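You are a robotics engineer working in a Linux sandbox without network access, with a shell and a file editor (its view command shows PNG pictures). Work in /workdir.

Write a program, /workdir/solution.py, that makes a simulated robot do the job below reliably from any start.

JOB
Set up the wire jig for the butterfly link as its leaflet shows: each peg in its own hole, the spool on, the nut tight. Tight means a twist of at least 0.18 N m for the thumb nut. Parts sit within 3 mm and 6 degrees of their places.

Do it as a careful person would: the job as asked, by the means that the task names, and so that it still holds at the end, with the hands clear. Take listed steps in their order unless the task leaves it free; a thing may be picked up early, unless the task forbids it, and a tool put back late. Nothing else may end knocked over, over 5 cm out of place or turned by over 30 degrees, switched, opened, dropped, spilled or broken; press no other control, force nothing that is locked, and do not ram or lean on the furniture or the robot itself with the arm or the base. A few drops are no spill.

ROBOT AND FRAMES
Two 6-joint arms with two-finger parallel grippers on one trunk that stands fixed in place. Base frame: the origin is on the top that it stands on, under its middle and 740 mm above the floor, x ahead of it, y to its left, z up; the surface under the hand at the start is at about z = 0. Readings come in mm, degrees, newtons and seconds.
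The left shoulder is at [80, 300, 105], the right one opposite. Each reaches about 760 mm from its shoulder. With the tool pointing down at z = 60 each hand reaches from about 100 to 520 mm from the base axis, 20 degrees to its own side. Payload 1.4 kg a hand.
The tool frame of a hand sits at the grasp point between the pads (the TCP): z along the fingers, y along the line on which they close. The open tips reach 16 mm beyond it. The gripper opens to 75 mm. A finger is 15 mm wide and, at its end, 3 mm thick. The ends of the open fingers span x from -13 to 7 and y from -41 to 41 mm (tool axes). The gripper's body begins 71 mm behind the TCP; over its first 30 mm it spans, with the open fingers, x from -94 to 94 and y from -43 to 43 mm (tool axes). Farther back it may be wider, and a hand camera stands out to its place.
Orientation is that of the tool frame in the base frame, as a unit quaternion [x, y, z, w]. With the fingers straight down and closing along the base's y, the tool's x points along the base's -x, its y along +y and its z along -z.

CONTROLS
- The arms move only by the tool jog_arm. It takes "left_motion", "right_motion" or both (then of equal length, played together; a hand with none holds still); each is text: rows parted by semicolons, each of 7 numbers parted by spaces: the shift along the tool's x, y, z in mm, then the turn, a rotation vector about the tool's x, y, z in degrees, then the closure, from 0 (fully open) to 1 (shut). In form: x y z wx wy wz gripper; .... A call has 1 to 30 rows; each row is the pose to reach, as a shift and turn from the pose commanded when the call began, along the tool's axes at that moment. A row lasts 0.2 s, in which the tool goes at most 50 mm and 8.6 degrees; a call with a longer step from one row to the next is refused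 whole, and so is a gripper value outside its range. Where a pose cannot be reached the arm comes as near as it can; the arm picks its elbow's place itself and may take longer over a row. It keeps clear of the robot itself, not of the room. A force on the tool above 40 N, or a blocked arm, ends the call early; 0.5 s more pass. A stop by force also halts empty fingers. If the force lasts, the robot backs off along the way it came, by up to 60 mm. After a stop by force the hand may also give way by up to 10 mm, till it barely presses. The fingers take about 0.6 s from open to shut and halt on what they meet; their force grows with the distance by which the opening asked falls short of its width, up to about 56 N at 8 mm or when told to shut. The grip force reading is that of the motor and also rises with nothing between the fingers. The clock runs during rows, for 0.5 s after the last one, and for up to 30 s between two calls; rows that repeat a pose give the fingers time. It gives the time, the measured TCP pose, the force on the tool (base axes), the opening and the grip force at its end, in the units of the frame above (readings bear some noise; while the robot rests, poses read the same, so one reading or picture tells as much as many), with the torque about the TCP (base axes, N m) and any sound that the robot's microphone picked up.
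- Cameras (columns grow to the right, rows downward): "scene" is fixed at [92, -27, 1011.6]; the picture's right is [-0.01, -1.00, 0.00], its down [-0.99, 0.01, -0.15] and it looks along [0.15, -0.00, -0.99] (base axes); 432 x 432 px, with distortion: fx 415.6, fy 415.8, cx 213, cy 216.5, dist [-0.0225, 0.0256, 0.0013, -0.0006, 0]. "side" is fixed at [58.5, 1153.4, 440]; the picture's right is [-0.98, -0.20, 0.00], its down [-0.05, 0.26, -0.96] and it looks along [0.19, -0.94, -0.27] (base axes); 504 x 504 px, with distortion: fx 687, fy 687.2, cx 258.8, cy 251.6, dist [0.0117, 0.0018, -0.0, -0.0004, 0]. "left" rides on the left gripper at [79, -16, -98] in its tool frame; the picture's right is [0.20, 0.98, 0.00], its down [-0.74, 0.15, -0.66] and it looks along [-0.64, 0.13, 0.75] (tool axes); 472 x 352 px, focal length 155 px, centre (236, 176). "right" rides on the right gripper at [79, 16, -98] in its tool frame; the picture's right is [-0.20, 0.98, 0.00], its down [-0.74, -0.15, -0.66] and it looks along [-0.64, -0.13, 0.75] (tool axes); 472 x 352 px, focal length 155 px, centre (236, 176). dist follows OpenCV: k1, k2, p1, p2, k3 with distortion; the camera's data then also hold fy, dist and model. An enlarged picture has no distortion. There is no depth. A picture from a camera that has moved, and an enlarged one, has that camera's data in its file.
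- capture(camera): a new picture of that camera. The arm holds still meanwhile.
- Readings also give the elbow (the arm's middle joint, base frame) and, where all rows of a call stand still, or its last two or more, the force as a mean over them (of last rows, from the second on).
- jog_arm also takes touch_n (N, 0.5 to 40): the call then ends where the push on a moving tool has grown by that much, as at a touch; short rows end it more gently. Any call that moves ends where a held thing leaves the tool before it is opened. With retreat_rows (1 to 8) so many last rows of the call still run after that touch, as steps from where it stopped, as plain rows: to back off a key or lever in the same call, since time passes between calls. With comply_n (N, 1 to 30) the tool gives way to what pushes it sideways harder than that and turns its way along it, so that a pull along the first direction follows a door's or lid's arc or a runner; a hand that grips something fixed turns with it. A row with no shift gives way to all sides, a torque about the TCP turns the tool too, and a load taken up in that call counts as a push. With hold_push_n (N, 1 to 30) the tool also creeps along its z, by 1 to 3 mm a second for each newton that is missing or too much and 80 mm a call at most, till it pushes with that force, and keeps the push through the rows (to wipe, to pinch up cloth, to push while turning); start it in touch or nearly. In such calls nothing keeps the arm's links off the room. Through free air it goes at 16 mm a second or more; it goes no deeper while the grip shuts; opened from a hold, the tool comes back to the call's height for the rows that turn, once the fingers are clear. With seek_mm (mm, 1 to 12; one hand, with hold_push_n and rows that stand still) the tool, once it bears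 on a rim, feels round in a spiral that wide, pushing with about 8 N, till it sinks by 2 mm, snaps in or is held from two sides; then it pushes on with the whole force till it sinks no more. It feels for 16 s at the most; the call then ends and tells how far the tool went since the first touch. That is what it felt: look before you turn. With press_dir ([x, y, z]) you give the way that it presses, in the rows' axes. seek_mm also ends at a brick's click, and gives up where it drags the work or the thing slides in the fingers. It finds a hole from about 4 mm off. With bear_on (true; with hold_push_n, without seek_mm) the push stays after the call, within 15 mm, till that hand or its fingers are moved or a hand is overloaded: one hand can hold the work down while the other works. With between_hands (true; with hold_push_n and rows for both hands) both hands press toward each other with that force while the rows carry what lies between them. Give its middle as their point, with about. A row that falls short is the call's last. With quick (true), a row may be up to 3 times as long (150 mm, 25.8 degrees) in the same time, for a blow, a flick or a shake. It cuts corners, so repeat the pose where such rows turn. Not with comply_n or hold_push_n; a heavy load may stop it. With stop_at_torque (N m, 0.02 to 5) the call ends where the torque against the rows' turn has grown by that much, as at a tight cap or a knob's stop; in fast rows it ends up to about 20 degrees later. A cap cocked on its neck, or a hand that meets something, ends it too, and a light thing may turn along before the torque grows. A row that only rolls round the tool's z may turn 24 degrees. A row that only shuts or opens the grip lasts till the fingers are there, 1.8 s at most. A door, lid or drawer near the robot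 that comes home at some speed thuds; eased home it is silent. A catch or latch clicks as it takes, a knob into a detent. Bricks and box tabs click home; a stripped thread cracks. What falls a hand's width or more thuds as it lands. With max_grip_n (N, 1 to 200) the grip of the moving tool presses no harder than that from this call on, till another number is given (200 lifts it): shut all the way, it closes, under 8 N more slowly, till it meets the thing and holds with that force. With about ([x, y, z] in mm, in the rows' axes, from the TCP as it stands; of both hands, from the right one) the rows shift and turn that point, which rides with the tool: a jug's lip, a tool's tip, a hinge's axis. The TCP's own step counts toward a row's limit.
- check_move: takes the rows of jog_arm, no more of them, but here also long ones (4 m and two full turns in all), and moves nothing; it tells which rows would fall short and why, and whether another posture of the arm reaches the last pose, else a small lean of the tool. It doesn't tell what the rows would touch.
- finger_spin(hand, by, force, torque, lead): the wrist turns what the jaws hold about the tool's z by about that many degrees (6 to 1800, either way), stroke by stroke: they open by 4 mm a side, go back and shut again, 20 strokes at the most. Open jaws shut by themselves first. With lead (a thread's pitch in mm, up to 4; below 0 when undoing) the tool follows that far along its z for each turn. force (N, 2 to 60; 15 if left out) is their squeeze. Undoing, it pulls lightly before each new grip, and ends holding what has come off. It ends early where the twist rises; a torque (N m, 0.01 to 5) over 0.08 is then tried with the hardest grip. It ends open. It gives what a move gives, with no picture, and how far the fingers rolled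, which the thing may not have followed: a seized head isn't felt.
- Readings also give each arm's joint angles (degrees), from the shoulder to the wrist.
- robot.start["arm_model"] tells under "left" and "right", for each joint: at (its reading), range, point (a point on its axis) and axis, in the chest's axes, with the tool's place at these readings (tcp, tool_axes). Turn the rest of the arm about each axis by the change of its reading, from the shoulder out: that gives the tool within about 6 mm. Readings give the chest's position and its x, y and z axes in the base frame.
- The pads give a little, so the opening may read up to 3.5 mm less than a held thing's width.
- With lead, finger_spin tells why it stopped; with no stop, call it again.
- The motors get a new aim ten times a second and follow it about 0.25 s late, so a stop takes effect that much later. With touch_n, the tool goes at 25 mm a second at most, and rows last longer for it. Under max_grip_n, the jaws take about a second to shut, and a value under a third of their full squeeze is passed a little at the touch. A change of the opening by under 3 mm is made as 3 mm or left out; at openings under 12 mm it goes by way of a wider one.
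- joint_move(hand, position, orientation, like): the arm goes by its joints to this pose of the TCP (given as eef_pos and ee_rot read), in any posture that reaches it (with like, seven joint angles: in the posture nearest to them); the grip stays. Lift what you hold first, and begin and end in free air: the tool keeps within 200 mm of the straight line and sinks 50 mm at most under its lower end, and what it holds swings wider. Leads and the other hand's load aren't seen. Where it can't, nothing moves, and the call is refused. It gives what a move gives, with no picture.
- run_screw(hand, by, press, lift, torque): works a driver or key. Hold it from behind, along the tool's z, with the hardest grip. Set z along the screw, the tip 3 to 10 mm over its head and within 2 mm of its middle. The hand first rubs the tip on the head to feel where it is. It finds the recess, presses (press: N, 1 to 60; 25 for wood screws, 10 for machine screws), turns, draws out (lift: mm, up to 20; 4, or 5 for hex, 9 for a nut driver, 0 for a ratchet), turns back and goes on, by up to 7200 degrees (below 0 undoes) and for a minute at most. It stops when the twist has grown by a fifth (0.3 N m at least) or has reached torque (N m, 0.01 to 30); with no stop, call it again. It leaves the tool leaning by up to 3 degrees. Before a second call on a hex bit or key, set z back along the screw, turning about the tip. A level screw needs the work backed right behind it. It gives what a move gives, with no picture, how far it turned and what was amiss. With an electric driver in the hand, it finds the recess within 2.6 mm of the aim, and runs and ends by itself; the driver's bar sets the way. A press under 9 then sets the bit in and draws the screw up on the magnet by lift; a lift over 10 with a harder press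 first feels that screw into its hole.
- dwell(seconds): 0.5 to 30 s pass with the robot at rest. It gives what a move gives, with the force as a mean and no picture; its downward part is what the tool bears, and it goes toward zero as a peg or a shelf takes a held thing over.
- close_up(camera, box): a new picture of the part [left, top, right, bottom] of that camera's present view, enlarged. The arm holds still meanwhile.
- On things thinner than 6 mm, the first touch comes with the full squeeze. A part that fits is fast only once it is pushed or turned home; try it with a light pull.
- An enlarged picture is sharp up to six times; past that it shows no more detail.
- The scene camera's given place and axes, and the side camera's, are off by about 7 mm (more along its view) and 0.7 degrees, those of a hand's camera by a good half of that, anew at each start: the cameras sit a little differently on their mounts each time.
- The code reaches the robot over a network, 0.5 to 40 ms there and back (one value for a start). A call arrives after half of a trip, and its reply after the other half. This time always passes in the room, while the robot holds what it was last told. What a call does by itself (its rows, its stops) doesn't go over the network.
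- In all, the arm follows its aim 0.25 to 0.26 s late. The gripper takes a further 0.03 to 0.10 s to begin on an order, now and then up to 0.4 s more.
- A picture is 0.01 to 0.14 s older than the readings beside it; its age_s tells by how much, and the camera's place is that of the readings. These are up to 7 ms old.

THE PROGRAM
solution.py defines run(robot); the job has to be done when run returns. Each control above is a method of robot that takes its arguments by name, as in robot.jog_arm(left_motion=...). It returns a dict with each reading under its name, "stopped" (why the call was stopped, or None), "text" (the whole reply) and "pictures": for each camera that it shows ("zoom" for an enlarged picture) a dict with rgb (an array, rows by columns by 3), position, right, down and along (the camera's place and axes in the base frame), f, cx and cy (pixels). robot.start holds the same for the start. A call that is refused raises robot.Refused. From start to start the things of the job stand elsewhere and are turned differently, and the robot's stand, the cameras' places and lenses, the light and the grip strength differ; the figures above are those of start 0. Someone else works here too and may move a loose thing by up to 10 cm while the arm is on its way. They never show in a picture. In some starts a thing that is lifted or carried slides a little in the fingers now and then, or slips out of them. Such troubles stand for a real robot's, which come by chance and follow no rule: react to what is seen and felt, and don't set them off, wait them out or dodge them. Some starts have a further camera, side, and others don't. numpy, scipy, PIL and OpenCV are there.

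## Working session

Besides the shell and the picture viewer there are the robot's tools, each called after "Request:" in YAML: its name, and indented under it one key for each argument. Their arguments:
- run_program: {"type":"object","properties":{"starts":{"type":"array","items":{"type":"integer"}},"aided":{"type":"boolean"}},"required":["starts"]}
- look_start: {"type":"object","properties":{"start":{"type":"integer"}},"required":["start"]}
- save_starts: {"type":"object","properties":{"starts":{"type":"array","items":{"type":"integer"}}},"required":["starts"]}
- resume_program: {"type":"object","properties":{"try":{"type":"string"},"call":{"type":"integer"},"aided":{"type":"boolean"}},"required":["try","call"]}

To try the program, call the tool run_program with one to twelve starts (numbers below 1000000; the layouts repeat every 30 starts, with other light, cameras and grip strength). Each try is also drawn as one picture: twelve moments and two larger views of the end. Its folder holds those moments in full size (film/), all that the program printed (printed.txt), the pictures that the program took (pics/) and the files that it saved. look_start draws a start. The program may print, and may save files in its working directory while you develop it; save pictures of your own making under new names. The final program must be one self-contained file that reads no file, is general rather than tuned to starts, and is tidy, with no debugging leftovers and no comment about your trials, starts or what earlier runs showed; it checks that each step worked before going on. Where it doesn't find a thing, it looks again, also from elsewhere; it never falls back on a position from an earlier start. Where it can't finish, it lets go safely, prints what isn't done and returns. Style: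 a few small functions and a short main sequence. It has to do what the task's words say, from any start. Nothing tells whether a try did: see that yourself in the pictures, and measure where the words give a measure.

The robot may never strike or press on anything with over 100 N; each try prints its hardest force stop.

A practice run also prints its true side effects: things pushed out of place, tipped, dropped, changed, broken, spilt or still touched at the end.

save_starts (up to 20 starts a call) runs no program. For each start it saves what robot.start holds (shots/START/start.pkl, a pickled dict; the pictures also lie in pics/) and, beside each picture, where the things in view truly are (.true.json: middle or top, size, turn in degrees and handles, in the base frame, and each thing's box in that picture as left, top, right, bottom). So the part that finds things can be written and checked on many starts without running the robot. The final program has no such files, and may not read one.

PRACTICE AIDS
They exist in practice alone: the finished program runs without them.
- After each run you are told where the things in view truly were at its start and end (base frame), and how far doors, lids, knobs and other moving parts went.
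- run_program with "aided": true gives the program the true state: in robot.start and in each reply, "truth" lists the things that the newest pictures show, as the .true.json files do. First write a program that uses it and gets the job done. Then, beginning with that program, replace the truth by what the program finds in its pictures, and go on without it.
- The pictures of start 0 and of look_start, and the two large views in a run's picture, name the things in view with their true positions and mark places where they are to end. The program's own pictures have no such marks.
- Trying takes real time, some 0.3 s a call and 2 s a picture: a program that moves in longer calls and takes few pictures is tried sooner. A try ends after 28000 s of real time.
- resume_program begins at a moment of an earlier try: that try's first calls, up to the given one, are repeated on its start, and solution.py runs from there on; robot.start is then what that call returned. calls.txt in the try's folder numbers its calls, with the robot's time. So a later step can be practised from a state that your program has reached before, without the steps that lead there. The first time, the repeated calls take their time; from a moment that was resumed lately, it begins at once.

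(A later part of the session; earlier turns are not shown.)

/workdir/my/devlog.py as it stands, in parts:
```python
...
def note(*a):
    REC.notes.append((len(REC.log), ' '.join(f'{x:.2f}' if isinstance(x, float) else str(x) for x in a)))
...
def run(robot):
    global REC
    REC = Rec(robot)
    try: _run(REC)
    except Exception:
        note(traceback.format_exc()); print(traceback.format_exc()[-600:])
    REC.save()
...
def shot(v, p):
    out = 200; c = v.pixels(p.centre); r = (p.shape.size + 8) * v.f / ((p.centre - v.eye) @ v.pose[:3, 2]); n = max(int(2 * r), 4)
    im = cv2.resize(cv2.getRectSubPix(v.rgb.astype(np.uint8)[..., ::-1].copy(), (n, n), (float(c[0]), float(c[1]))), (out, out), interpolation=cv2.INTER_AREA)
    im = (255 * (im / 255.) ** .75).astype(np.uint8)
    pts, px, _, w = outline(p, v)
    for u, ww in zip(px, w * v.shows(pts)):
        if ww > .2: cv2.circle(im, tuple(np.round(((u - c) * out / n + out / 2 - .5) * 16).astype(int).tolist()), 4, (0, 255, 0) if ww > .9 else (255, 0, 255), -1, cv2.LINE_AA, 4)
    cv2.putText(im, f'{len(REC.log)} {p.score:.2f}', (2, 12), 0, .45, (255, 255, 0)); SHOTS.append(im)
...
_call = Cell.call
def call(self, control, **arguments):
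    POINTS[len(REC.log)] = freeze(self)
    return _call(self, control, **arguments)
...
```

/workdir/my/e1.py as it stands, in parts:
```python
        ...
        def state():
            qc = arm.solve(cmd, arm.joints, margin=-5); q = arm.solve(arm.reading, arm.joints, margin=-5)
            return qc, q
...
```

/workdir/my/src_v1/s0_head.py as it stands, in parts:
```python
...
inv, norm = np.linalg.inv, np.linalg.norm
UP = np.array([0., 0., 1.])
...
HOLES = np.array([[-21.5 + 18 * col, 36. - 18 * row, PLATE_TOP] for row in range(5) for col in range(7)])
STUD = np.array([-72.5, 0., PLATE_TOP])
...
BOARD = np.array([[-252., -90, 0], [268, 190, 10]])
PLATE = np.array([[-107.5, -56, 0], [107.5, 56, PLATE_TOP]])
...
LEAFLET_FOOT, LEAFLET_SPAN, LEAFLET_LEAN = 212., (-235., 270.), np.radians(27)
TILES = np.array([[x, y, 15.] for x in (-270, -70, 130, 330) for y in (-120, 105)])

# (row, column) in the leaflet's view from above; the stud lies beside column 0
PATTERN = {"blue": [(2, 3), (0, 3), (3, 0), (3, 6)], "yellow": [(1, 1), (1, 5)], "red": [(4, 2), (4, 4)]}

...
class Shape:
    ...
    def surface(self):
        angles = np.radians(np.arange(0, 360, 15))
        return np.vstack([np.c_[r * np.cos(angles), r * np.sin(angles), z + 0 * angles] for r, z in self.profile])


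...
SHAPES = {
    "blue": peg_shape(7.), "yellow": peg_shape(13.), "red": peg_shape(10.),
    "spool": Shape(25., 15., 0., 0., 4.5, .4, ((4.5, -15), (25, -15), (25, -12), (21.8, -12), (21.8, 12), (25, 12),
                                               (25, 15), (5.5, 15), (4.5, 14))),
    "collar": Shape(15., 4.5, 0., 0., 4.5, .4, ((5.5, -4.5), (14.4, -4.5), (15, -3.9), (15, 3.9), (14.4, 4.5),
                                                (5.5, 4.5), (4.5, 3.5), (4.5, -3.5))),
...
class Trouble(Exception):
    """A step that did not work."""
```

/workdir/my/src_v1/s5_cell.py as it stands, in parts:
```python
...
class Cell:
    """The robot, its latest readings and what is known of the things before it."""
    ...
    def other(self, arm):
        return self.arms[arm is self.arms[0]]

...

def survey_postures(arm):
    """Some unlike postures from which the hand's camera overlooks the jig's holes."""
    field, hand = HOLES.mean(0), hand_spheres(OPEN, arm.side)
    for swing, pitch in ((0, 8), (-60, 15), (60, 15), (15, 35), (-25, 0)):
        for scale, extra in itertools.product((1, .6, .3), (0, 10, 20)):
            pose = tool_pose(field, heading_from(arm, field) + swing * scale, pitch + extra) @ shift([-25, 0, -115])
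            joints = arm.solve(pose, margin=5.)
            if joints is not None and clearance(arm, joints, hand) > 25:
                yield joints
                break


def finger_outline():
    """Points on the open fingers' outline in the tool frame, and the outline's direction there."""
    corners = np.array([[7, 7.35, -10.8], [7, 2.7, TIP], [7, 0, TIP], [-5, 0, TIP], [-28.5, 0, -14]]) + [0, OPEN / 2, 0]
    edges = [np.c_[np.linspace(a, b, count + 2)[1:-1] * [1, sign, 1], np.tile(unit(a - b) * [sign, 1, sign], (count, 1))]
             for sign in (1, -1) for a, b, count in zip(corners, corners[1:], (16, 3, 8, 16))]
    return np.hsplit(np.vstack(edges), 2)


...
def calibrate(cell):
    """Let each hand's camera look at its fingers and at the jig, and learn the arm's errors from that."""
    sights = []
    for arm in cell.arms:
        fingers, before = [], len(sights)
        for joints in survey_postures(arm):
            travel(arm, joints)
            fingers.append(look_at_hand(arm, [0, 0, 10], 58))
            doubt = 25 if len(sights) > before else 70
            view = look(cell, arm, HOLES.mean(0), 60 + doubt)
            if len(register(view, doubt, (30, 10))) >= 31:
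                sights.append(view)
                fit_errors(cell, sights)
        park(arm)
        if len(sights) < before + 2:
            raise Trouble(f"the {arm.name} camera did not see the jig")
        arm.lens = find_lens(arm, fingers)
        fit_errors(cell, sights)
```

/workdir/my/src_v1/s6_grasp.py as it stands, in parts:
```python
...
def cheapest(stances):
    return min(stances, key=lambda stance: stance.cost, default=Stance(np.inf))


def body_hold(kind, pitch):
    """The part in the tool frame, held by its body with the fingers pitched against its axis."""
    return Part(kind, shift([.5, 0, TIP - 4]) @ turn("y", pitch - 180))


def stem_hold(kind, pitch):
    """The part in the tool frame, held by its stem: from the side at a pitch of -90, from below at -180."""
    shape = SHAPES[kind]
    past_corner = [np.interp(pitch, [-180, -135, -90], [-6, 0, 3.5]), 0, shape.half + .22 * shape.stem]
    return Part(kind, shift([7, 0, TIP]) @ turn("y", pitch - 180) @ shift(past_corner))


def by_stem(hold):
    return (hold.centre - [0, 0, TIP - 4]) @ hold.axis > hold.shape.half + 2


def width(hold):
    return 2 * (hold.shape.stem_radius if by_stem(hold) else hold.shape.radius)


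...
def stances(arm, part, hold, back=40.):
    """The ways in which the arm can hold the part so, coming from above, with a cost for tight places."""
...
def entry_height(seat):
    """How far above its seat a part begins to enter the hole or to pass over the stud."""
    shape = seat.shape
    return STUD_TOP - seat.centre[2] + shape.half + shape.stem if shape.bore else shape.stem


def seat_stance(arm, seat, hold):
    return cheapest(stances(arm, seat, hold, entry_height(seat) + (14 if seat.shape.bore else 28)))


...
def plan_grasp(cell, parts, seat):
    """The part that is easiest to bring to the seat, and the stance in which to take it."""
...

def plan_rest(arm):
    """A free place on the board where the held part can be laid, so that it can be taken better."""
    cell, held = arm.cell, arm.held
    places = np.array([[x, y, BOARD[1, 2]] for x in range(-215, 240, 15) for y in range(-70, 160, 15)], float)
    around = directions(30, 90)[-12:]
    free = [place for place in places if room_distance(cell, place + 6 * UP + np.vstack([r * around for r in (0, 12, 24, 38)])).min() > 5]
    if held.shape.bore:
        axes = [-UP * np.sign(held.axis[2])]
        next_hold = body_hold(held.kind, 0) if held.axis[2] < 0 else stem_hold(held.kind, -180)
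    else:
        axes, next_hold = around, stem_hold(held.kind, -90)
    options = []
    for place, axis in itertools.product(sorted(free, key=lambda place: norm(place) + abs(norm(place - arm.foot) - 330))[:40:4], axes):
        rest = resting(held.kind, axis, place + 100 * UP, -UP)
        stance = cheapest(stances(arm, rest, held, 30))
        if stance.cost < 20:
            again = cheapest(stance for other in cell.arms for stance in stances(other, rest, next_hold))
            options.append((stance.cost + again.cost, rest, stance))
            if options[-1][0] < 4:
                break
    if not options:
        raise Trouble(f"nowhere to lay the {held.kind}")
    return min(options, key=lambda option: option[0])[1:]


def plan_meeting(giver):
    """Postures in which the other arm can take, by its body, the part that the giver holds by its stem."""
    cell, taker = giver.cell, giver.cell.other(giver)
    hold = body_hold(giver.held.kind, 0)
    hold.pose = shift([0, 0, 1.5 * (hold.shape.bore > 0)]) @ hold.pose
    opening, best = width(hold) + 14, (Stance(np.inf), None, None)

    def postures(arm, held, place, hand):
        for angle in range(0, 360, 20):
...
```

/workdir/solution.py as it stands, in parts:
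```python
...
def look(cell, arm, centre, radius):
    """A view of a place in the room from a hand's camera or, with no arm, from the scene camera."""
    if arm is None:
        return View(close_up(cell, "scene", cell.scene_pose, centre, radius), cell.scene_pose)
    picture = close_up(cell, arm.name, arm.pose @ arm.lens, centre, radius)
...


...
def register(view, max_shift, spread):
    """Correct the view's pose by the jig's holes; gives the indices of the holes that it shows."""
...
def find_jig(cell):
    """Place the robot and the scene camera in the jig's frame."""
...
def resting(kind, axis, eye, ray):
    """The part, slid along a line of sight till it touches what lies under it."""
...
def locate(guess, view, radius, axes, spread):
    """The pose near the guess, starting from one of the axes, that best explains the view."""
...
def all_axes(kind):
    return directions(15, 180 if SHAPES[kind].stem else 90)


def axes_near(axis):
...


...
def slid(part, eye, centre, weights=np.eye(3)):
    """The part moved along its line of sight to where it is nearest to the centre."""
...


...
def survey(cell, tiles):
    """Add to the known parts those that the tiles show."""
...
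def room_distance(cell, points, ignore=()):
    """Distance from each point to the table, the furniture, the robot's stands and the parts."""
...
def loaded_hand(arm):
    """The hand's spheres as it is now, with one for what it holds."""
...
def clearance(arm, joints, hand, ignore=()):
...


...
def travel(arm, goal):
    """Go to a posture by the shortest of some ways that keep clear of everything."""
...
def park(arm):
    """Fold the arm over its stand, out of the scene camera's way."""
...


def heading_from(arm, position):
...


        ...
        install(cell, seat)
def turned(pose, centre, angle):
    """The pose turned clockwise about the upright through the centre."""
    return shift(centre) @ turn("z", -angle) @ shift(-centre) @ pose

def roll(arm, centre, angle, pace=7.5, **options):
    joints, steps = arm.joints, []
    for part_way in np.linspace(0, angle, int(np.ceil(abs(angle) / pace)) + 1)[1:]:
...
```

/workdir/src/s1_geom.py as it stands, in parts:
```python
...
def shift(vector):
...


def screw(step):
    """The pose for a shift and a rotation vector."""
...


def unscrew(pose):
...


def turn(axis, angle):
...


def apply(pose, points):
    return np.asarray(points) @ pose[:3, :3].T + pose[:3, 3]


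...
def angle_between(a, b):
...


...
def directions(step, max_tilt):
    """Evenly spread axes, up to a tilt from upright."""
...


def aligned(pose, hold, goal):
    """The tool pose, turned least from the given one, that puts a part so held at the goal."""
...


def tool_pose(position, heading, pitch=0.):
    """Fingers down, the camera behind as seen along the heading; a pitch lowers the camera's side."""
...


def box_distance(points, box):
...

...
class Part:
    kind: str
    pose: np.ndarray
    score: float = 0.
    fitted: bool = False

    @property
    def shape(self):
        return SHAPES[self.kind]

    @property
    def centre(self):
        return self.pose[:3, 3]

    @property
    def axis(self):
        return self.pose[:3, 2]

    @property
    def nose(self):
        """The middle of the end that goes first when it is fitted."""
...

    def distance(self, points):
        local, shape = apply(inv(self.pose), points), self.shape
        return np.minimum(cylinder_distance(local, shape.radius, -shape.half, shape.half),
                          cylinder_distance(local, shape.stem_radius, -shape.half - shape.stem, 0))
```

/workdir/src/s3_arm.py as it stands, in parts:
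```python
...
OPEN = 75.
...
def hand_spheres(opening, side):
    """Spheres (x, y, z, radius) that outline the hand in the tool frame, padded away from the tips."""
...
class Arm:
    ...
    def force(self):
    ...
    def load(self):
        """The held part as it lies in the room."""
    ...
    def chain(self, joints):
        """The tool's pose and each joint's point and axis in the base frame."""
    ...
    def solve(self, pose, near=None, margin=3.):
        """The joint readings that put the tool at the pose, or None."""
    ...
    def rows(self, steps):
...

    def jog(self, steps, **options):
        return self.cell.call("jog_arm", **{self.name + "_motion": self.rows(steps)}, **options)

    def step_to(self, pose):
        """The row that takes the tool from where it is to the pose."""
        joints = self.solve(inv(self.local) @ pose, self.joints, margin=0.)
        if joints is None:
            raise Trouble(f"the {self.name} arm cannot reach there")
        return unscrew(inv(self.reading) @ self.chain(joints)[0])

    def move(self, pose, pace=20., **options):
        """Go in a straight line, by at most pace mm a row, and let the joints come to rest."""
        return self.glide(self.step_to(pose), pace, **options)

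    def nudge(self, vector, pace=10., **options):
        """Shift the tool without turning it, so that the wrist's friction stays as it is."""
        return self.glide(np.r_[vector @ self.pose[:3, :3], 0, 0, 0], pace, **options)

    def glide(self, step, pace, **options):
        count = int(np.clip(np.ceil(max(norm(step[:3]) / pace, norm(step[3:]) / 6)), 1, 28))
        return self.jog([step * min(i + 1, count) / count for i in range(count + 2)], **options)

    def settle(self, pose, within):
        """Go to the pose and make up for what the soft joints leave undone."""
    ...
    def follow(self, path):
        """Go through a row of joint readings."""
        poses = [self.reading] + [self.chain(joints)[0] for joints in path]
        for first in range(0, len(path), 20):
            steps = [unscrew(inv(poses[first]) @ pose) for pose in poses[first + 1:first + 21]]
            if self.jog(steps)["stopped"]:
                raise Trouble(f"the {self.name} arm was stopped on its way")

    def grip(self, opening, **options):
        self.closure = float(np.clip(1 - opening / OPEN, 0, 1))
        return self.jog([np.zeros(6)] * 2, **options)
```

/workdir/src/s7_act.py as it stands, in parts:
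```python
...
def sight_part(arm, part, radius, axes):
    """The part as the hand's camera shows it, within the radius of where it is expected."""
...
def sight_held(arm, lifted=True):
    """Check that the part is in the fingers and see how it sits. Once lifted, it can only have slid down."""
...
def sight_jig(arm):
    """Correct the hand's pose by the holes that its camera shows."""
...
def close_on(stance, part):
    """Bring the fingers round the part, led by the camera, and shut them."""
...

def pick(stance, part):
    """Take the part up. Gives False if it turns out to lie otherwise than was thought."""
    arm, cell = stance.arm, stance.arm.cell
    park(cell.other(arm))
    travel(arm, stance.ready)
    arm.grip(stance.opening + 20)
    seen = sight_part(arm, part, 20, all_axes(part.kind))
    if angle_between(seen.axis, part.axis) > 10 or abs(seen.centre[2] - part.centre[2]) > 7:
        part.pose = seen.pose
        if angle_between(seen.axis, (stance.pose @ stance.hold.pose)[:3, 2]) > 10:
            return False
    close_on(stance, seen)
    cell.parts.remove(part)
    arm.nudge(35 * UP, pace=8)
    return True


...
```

```bash
cd /workdir && python3 - <<'EOF'
p='src/s3_arm.py';s=open(p).read()
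a=s.index('    def jog(self');b=s.index('    def move(self')
s=s[:a]+'''    def jog(self, steps, **options):
        """Play the rows; gives whether they ended at the torque asked."""
        stopped = self.cell.call("jog_arm", **{self.name + "_motion": self.rows(steps)}, **options)["stopped"]
        if stopped and not ("stop_at_torque" in options and "torque" in stopped):
            raise Trouble(stopped)
        return bool(stopped)

    def steps_to(self, poses):
        """The rows that take the tool from where it is through the poses."""
        joints, steps = self.joints, []
        for pose in poses:
            joints = self.solve(inv(self.local) @ pose, joints, margin=0.)
            if joints is None:
                raise Trouble(f"the {self.name} arm cannot reach there")
            steps.append(unscrew(inv(self.reading) @ self.chain(joints)[0]))
        return steps

'''+s[b:]
s=s.replace('''    def move(self, pose, pace=20., **options):
        """Go in a straight line, by at most pace mm a row, and let the joints come to rest."""
        return self.glide(self.step_to(pose), pace, **options)

    def nudge(self, vector, pace=10., **options):
        """Shift the tool without turning it, so that the wrist's friction stays as it is."""
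        return self.glide(np.r_[vector @ self.pose[:3, :3], 0, 0, 0], pace, **options)

    def glide(self, step, pace, **options):
        count = int(np.clip(np.ceil(max(norm(step[:3]) / pace, norm(step[3:]) / 6)), 1, 28))
        return self.jog([step * min(i + 1, count) / count for i in range(count + 2)], **options)
''','''    def glide(self, step):
        """Go in a straight line and let the joints come to rest."""
        count = int(np.clip(np.ceil(max(norm(step[:3]) / 10, norm(step[3:]) / 6)), 1, 28))
        self.jog([step * min(i + 1, count) / count for i in range(count + 2)])

    def move(self, pose):
        self.glide(*self.steps_to([pose]))

    def nudge(self, vector):
        """Shift the tool without turning it, so that the wrist's friction stays as it is."""
        self.glide(np.r_[vector @ self.pose[:3, :3], 0, 0, 0])

    def roll(self, centre, angle, **options):
        """Turn the tool clockwise about the upright through the centre."""
        angles = np.linspace(0, angle, int(np.ceil(abs(angle) / 7.5)) + 1)[1:]
        steps = self.steps_to([turned(self.pose, centre, part_way) for part_way in angles])
        return self.jog(steps + steps[-1:], **options)
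''')
s=s.replace('''            steps = [unscrew(inv(poses[first]) @ pose) for pose in poses[first + 1:first + 21]]
            if self.jog(steps)["stopped"]:
                raise Trouble(f"the {self.name} arm was stopped on its way")
''','''            self.jog([unscrew(inv(poses[first]) @ pose) for pose in poses[first + 1:first + 21]])
''')
s=s.replace('''        return self.jog([np.zeros(6)] * 2, **options)''','''        self.jog([np.zeros(6)] * 2, **options)''')
s=s.replace('''    @property
    def pose(self):''','''    @property
    def twist(self):
        """The torque against a clockwise turn about the upright."""
        return self.cell.state[self.name + "_moment"][2]

    @property
    def pose(self):''')
open(p,'w').write(s)

p='src/s1_geom.py';s=open(p).read()
s=s.replace('''def apply(pose, points):''','''def turned(pose, centre, angle):
    """The pose turned clockwise about the upright through the centre."""
    return shift(centre) @ turn("z", -angle) @ shift(-centre) @ pose


def apply(pose, points):''')
s=s.replace('''    def distance(self, points):''','''    def apart(self, other):
        """How far the two middles lie apart, seen from above."""
        return norm((self.centre - other.centre)[:2])

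    def distance(self, points):''')
open(p,'w').write(s)

p='src/s6_grasp.py';s=open(p).read()
a=s.index('def plan_rest');b=s.index('def plan_meeting')
s=s[:a]+'''def plan_rest(arm):
    """A free place on the board where the held part can be laid, if possible so that it can be taken better."""
    cell, held, around = arm.cell, arm.held, directions(30, 90)[-12:]
    places = np.array([[x, y, BOARD[1, 2]] for x in range(-215, 240, 15) for y in range(-70, 160, 15)], float)
    free = [place for place in places if room_distance(cell, place + 6 * UP + np.vstack([r * around for r in (0, 12, 24, 38)])).min() > 5]
    free = sorted(free, key=lambda place: norm(place) + abs(norm(place - arm.foot) - 330))[:40:4]
    upright, upside_down = ([UP], body_hold(held.kind, 0)), ([-UP], stem_hold(held.kind, -180))
    if not held.shape.stem:
        upside_down = [-UP], body_hold(held.kind, 180)
    for axes, next_hold in [(around, stem_hold(held.kind, -90))] * (not held.shape.bore) + [upright, upside_down]:
        options = []
        for place, axis in itertools.product(free, axes):
            rest = resting(held.kind, axis, place + 100 * UP, -UP)
            stance = cheapest(stances(arm, rest, held, 30))
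            if stance.cost < 20:
                again = cheapest(stance for other in cell.arms for stance in stances(other, rest, next_hold))
                options.append((stance.cost + again.cost, rest, stance))
                if options[-1][0] < 4:
                    break
        if options:
            return min(options, key=lambda option: option[0])[1:]
    raise Trouble(f"nowhere to lay the {held.kind}")


'''+s[b:]
open(p,'w').write(s)

p='src/s5_cell.py';s=open(p).read()
s=s.replace('''    def call(self, control''','''    def loose(self, kind):
        return [part for part in self.parts if part.kind == kind and not part.fitted]

    def call(self, control''')
s+='''def look_around(cell):
    """With both arms out of the way, see anew where the jig and the loose parts are."""
    for arm in cell.arms:
        park(arm)
    view = look(cell, None, HOLES.mean(0), 90)
    if len(register(view, 8, (4, .3))) >= 15:
        moved = view.pose @ inv(cell.scene_pose)
        moved = screw([*(apply(moved, HOLES) - HOLES).mean(0)[:2], 0, 0, 0, unscrew(moved)[5]])
        note('jig moved', unscrew(moved))  #dbg
        cell.base, cell.scene_pose = moved @ cell.base, moved @ cell.scene_pose
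    cell.parts = [part for part in cell.parts if part.fitted]
    survey(cell, [(look(cell, None, centre, 175), centre, 150) for centre in TILES])


def search(cell, kind):
    """Look farther out for a part that is missing, and then from the hands."""
    survey(cell, [(look(cell, None, centre, 175), centre, 150) for centre in OUTER_TILES])
    for x, y in itertools.product(range(-330, 400, 140), (-170, -40, 90, 190)):
        if cell.loose(kind):
            return
        centre = np.array([x, y, 15.])
        arm = min(cell.arms, key=lambda arm: norm(arm.foot - centre))
        for joints in itertools.islice(postures_over(arm, centre, [(0, 25)]), 1):
            park(cell.other(arm))
            travel(arm, joints)
            spots = [centre + [*offset, 0] for offset in itertools.product((-35, 35), repeat=2)]
            survey(cell, [(look(cell, arm, spot, 65), spot, 45) for spot in spots])
    if not cell.loose(kind):
        raise Trouble(f"no {kind} is to be seen")


'''
a=s.index('def survey_postures');b=s.index('def finger_outline')
s=s[:a]+'''def postures_over(arm, place, slants):
    """For each swing and pitch, a posture about so from which the hand's camera overlooks the place."""
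    hand = hand_spheres(OPEN, arm.side)
    for swing, pitch in slants:
        for scale, extra in itertools.product((1, .6, .3), (0, 10, 20, -20)):
            pose = tool_pose(place, heading_from(arm, place) + swing * scale, pitch + extra) @ shift([-25, 0, -115])
            joints = arm.solve(pose, margin=5.)
            if joints is not None and clearance(arm, joints, hand) > 25:
                yield joints
                break


'''+s[b:]
s=s.replace("for joints in survey_postures(arm):","for joints in postures_over(arm, HOLES.mean(0), ((0, 8), (-60, 15), (60, 15), (15, 35), (-25, 0))):")
s=s.replace("itertools.islice(postures_over(arm, centre, [(0, 25)]), 1)","postures_over(arm, centre, [(0, 25)])")
open(p,'w').write(s)

p='src/s0_head.py';s=open(p).read()
s=s.replace('''for y in (-120, 105)])
''','''for y in (-120, 105)])
OUTER_TILES = np.array([[x, y, 15.] for x, y in [(-480, -100), (-480, 130), (-370, 330), (400, 330), (-100, -320), (130, -320), (330, -320)]])
NUT_TWIST = .27
''')
open(p,'w').write(s)

p='src/s7_act.py';s=open(p).read()
a=s.index('def pick(stance')
s=s[:a]+'''def pick(cell, parts, seat):
    """Take up the part that is easiest to bring to the seat; gives the arm that holds it."""
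    for _ in range(4):
        part, stance = plan_grasp(cell, parts, seat)
        arm = stance.arm
        park(cell.other(arm))
        arm.grip(stance.opening + 12)
        travel(arm, stance.ready)
        room = min([40] + [part.apart(other) for other in cell.parts if other.kind == part.kind and other is not part])
        seen = sight_part(arm, part, max(room / 2, 9), all_axes(part.kind))
        as_planned = angle_between(seen.axis, part.axis) < 10 and norm(seen.centre - part.centre) < (5 if stance.cost > 2 else 10)
        part.pose = seen.pose
        if as_planned:
            close_on(stance, seen)
            cell.parts.remove(part)
            arm.nudge(max(30, (entry_height(seat) + 12) * (part.apart(seat) < 12)) * UP)
            return arm
    raise Trouble(f"it is not clear how the {seat.kind} lies")


def let_go(arm, opening, away):
    arm.held = None
    arm.grip(opening)
    arm.nudge(away)


def lower(arm, goal, steer=False, stride=2.5):
    """Lower the held part's nose to the goal step by step. Gives False, easing off, if something bears it first."""
    free, lag = arm.force[2], 0.
    while (miss := goal - arm.load.nose)[2] < -1:
        step = np.r_[.6 * steer * miss[:2], np.clip(miss[2], -stride, -1.5)]
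        arm.nudge(step)
        lag = max(0., lag + miss[2] - step[2] - (goal - arm.load.nose)[2])
        note('  down', arm.load.nose - goal, 'lag', lag, arm.force)  #dbg
        if lag > 5 or (lag > 1 and arm.force[2] - free > 6):
            arm.nudge(.7 * lag * UP)
            return False
    return True


def lay_down(arm):
    rest, stance = plan_rest(arm)
    note('lay', rest.centre, rest.axis, stance.cost)  #dbg
    park(arm.cell.other(arm))
    travel(arm, stance.ready)
    arm.settle(shift(12 * UP) @ aligned(stance.pose, arm.held.pose, rest.pose), within=2)
    lower(arm, rest.nose - 6 * UP)
    note('laid', arm.load.centre - rest.centre)  #dbg
    let_go(arm, arm.opening + 12, 35 * stance.way)
    arm.cell.parts.append(rest)


def hand_over(giver):
    """Pass a part that is held by its stem to the other hand, which takes it by its body."""
    sight_held(giver)
    stance, joints = plan_meeting(giver)
    taker = stance.arm
    travel(giver, joints)
    sight_held(giver)
    taker.grip(stance.opening + 20)
    travel(taker, stance.ready)
    close_on(stance, sight_part(taker, giver.load, 20, axes_near(giver.load.axis)))
    let_go(giver, giver.opening + 14, -45 * giver.pose[:3, 2])
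    park(giver)
    return taker


# ---------------------------------------------------------------- fitting the parts

def enter(arm, seat, stance):
    """Bring the held part's nose into its hole or over the stud, by sight and then by feel."""
    mouth = seat.nose + entry_height(seat) * UP
    for _ in range(4):
        sight_held(arm)
        arm.settle(shift((entry_height(seat) + 11) * UP) @ aligned(stance.pose, arm.held.pose, seat.pose), within=1.5)
        sight_jig(arm)
        if lower(arm, mouth + 4 * UP, steer=True):
            sight_jig(arm)
            if lower(arm, mouth - 4 * UP + OFFSET, steer=True):
                return
        note('BLOCKED', arm.load.nose - mouth)  #dbg
        arm.jog([np.zeros(6)] * 3, hold_push_n=10, seek_mm=4, press_dir=(-arm.pose[2, :3]).round(3).tolist())
        note('seek', arm.load.nose - mouth, arm.force, arm.cell.state['text'].split('chest axes')[1][50:])  #dbg
        sight_held(arm)
        if arm.load.nose[2] < mouth[2] - 3:
            return
        arm.nudge(10 * UP)
    raise Trouble(f"the {seat.kind} does not go on")


def push_home(arm, seat):
    lower(arm, seat.nose + (10 if seat.kind == "nut" else 4) * UP, stride=6)
    lower(arm, seat.nose - 8 * UP)
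    if seat.kind != "nut" and (arm.load.nose - seat.nose)[2] > 3.5:
        note('PRESS', arm.load.nose - seat.nose)  #dbg
        arm.jog([np.zeros(6)] * 12, hold_push_n=27, press_dir=(-arm.pose[2, :3]).round(3).tolist())
    note('home', arm.load.nose - seat.nose, arm.force)  #dbg


def seat_gap(arm, seat):
    """How high the hand's camera shows the part above its seat."""
    sight_jig(arm)
    view = look(arm.cell, arm, seat.centre, seat.shape.size + 14)
    seen = slid(locate(seat, view, 10, axes_near(UP), [3] * 6), view.eye, seat.centre, np.diag([1, 1, 0]))
    note('SEATED', seat.kind, seen.centre - seat.centre, seen.tilt, seen.score); shot(view, seen)  #dbg
    if seen.score < .85 or seen.tilt > 5 or seen.apart(seat) > 2 or (seen.centre - seat.centre)[2] < -2.5:
        raise Trouble(f"the {seat.kind} is not in its place")
    return (seen.centre - seat.centre)[2]


def hover(cell, seat):
    """Bring an empty hand over the seat; gives its stance there."""
    seat.fitted, cell.parts = True, [part for part in cell.parts if part.fitted or part.apart(seat) > 12]
    stance = cheapest(seat_stance(arm, seat, body_hold(seat.kind, 0)) for arm in cell.arms)
    if stance.arm is None:
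        raise Trouble(f"the {seat.kind}'s place is out of reach")
    park(cell.other(stance.arm))
    stance.arm.grip(stance.opening)
    travel(stance.arm, stance.ready)
    return stance


def stroke_span(stance, seat):
    """From and to which turn, from the stance, the hand can go round the nut."""
    arm, span = stance.arm, []
    hand = hand_spheres(stance.opening, arm.side)
    for sign in (-1, 1):
        angle, joints = 0, stance.ready
        while abs(angle) < 150:
            joints = arm.solve(turned(stance.pose, seat.centre, angle + 10 * sign), joints, margin=6.)
            if joints is None or clearance(arm, joints, hand[hand[:, 2] < -20]) < 12:
                break
            angle += 10 * sign
        span.append(angle)
    first = max(span[0], min(-85, span[1] - 170))
    return first, min(span[1], first + 170)


def run_down(stance, seat, gap):
    """Spin the nut lightly, stroke by stroke, till it resists; gives the twist that the free strokes took."""
    arm, (first, last), drags = stance.arm, stroke_span(stance, seat), []
    start = turned(stance.pose, seat.centre, first)
    arm.grip(stance.opening)
    arm.move(shift(25 * UP) @ start)
    arm.settle(start, within=1.5)
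    nut = Part("nut", shift(gap * UP) @ seat.pose)
    view = look(arm.cell, arm, nut.centre, nut.shape.size + 10)
    nut = slid(locate(nut, view, 5, [UP], [3] * 6), view.eye, nut.centre, np.diag(UP))
    note('nut', first, last, nut.centre - seat.centre, nut.score); shot(view, nut)  #dbg
    start = shift((nut.centre - seat.centre) * [1, 1, 0]) @ start
    for _ in range(int((gap + 3) / PITCH * 360 / max(last - first, 30))):
        arm.move(start)
        arm.grip(0, max_grip_n=15)
        if abs(arm.opening - width(stance.hold)) > 5:
            raise Trouble("the nut is not between the fingers")
        resists = arm.roll(nut.centre, last - first, stop_at_torque=.15)
        note('  stroke', arm.pose[:3, 3] - seat.centre, arm.force, arm.twist, arm.opening, resists)  #dbg
        drags += [] if resists else [arm.twist]
        arm.grip(stance.opening)
        if resists:
            break
        arm.roll(nut.centre, first - last)
    return drags


def tighten(cell, seat):
    """Run the nut down to the collar and twist it until it is tight."""
    stance, drags = hover(cell, seat), []
    arm, gap = stance.arm, seat_gap(stance.arm, seat)
    for _ in range(4):
        drags += run_down(stance, seat, gap)
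        arm.nudge(25 * UP)
        arm.move(shift(25 * UP) @ stance.pose)
        gap = seat_gap(arm, seat)
        if gap < 2:
            arm.settle(stance.pose, within=1)
            arm.grip(0, max_grip_n=200)
            twists, wanted = [0], NUT_TWIST + np.clip(np.median(drags or [.1]), 0, .25)
            while min(twists[-2:]) < wanted and twists[-1] < wanted + .2 and len(twists) < 35:
                arm.roll(seat.centre, 1.5)
                twists.append(arm.twist)
            note('TWISTS', wanted, twists)  #dbg
            let_go(arm, stance.opening, 30 * UP)
            if twists[-1] >= wanted:
                return
    raise Trouble("the nut does not come tight")


def fit(cell, seat):
    """Bring a part to the seat. Gives False if it has only been laid down to be taken anew."""
    if not cell.loose(seat.kind):
        search(cell, seat.kind)
    parts = cell.loose(seat.kind)
    arm = pick(cell, [part for part in parts if box_distance(part.centre * [1, 1, 0], PLATE) <= 0] or parts, seat)
    if by_stem(arm.held):
        arm = hand_over(arm)
    stance = seat_stance(arm, seat, arm.held)
    if stance.cost > 25 or (seat.kind == "nut" and arm.held.tilt < 165):
        lay_down(arm)
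        return False
    travel(arm, stance.ready)
    enter(arm, seat, stance)
    push_home(arm, seat)
    let_go(arm, stance.opening, 30 * stance.way)
    if seat_gap(arm, seat) > (11 if seat.kind == "nut" else 2):
        raise Trouble(f"the {seat.kind} is not down")
    return True


def recover(cell):
    """Get both hands empty and clear, and look anew."""
    for arm in sorted(cell.arms, key=lambda arm: bool(arm.held and by_stem(arm.held))):
        if arm.held and arm.opening > 2 and not cell.other(arm).held and room_distance(cell, apply(arm.load.pose, arm.held.shape.surface())).min() > 4:
            lay_down(arm)
        arm.held = None
        if clearance(arm, arm.joints, loaded_hand(arm)) < 20:
            let_go(arm, arm.opening + 12, 35 * UP)
        elif cell.other(arm).held and norm((arm.pose - cell.other(arm).pose)[:3, 3]) < 80:
            let_go(arm, arm.opening + 12, -35 * arm.pose[:3, 2])
    look_around(cell)


def persist(cell, step, seat):
    """Try a step again after each trouble, some times."""
    for _ in range(10):
        try:
            if step(cell, seat) is not False:
                return
        except Trouble as trouble:
            print(f"{seat.kind}: {trouble}")
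            note('TROUBLE', trouble)  #dbg
            recover(cell)
    raise Trouble(f"the {seat.kind} could not be fitted")


def seats():
    """Where the parts belong, in the leaflet's order."""
    places = [(kind, HOLES[7 * row + col]) for kind, holes in PATTERN.items() for row, col in holes]
    places += [("spool", STUD), ("collar", STUD + 30 * UP), ("nut", STUD + 44 * UP)]
    return [Part(kind, shift(place + SHAPES[kind].half * UP), fitted=True) for kind, place in places]


OFFSET = np.zeros(3)  #dbg
def run(robot):
    cell = Cell(robot)
    find_jig(cell)
    for arm in cell.arms:
        park(arm)
    calibrate(cell)
    look_around(cell)
    for seat in seats():
        persist(cell, fit, seat)
        cell.parts.append(seat)
    persist(cell, tighten, seat)
    for arm in cell.arms:
        park(arm)
    note('DONE')  #dbg
'''
open(p,'w').write(s)
p='src/s0_head.py';s=open(p).read()
s=s.replace("NUT_TWIST = .27\n","PITCH, NUT_TWIST = 1.25, .27\n")
open(p,'w').write(s)
EOF
cat > my/sum.sh <<'EOF'
#!/bin/bash
# summary of runs: sum.sh 015
for d in /workdir/runs/$1*; do echo "== $(basename $d) $(grep -c SEATED $d/notes.txt) seated"; grep -E "TROUBLE|BLOCKED|seek|PRESS|TWISTS|DONE|Trouble|Error|meeting|lay |laid" $d/notes.txt | grep -v "raise " | cut -c1-${2:-170}; done
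EOF
chmod +x my/sum.sh; sed -i "s/print(traceback.format_exc()\[-600:\])/print(traceback.format_exc()[-100:])/" my/devlog.py
my/build.sh; python3 -m pyflakes solution.py 2>&1 | head
```

```text
python3.13: No module named pyflakes
```

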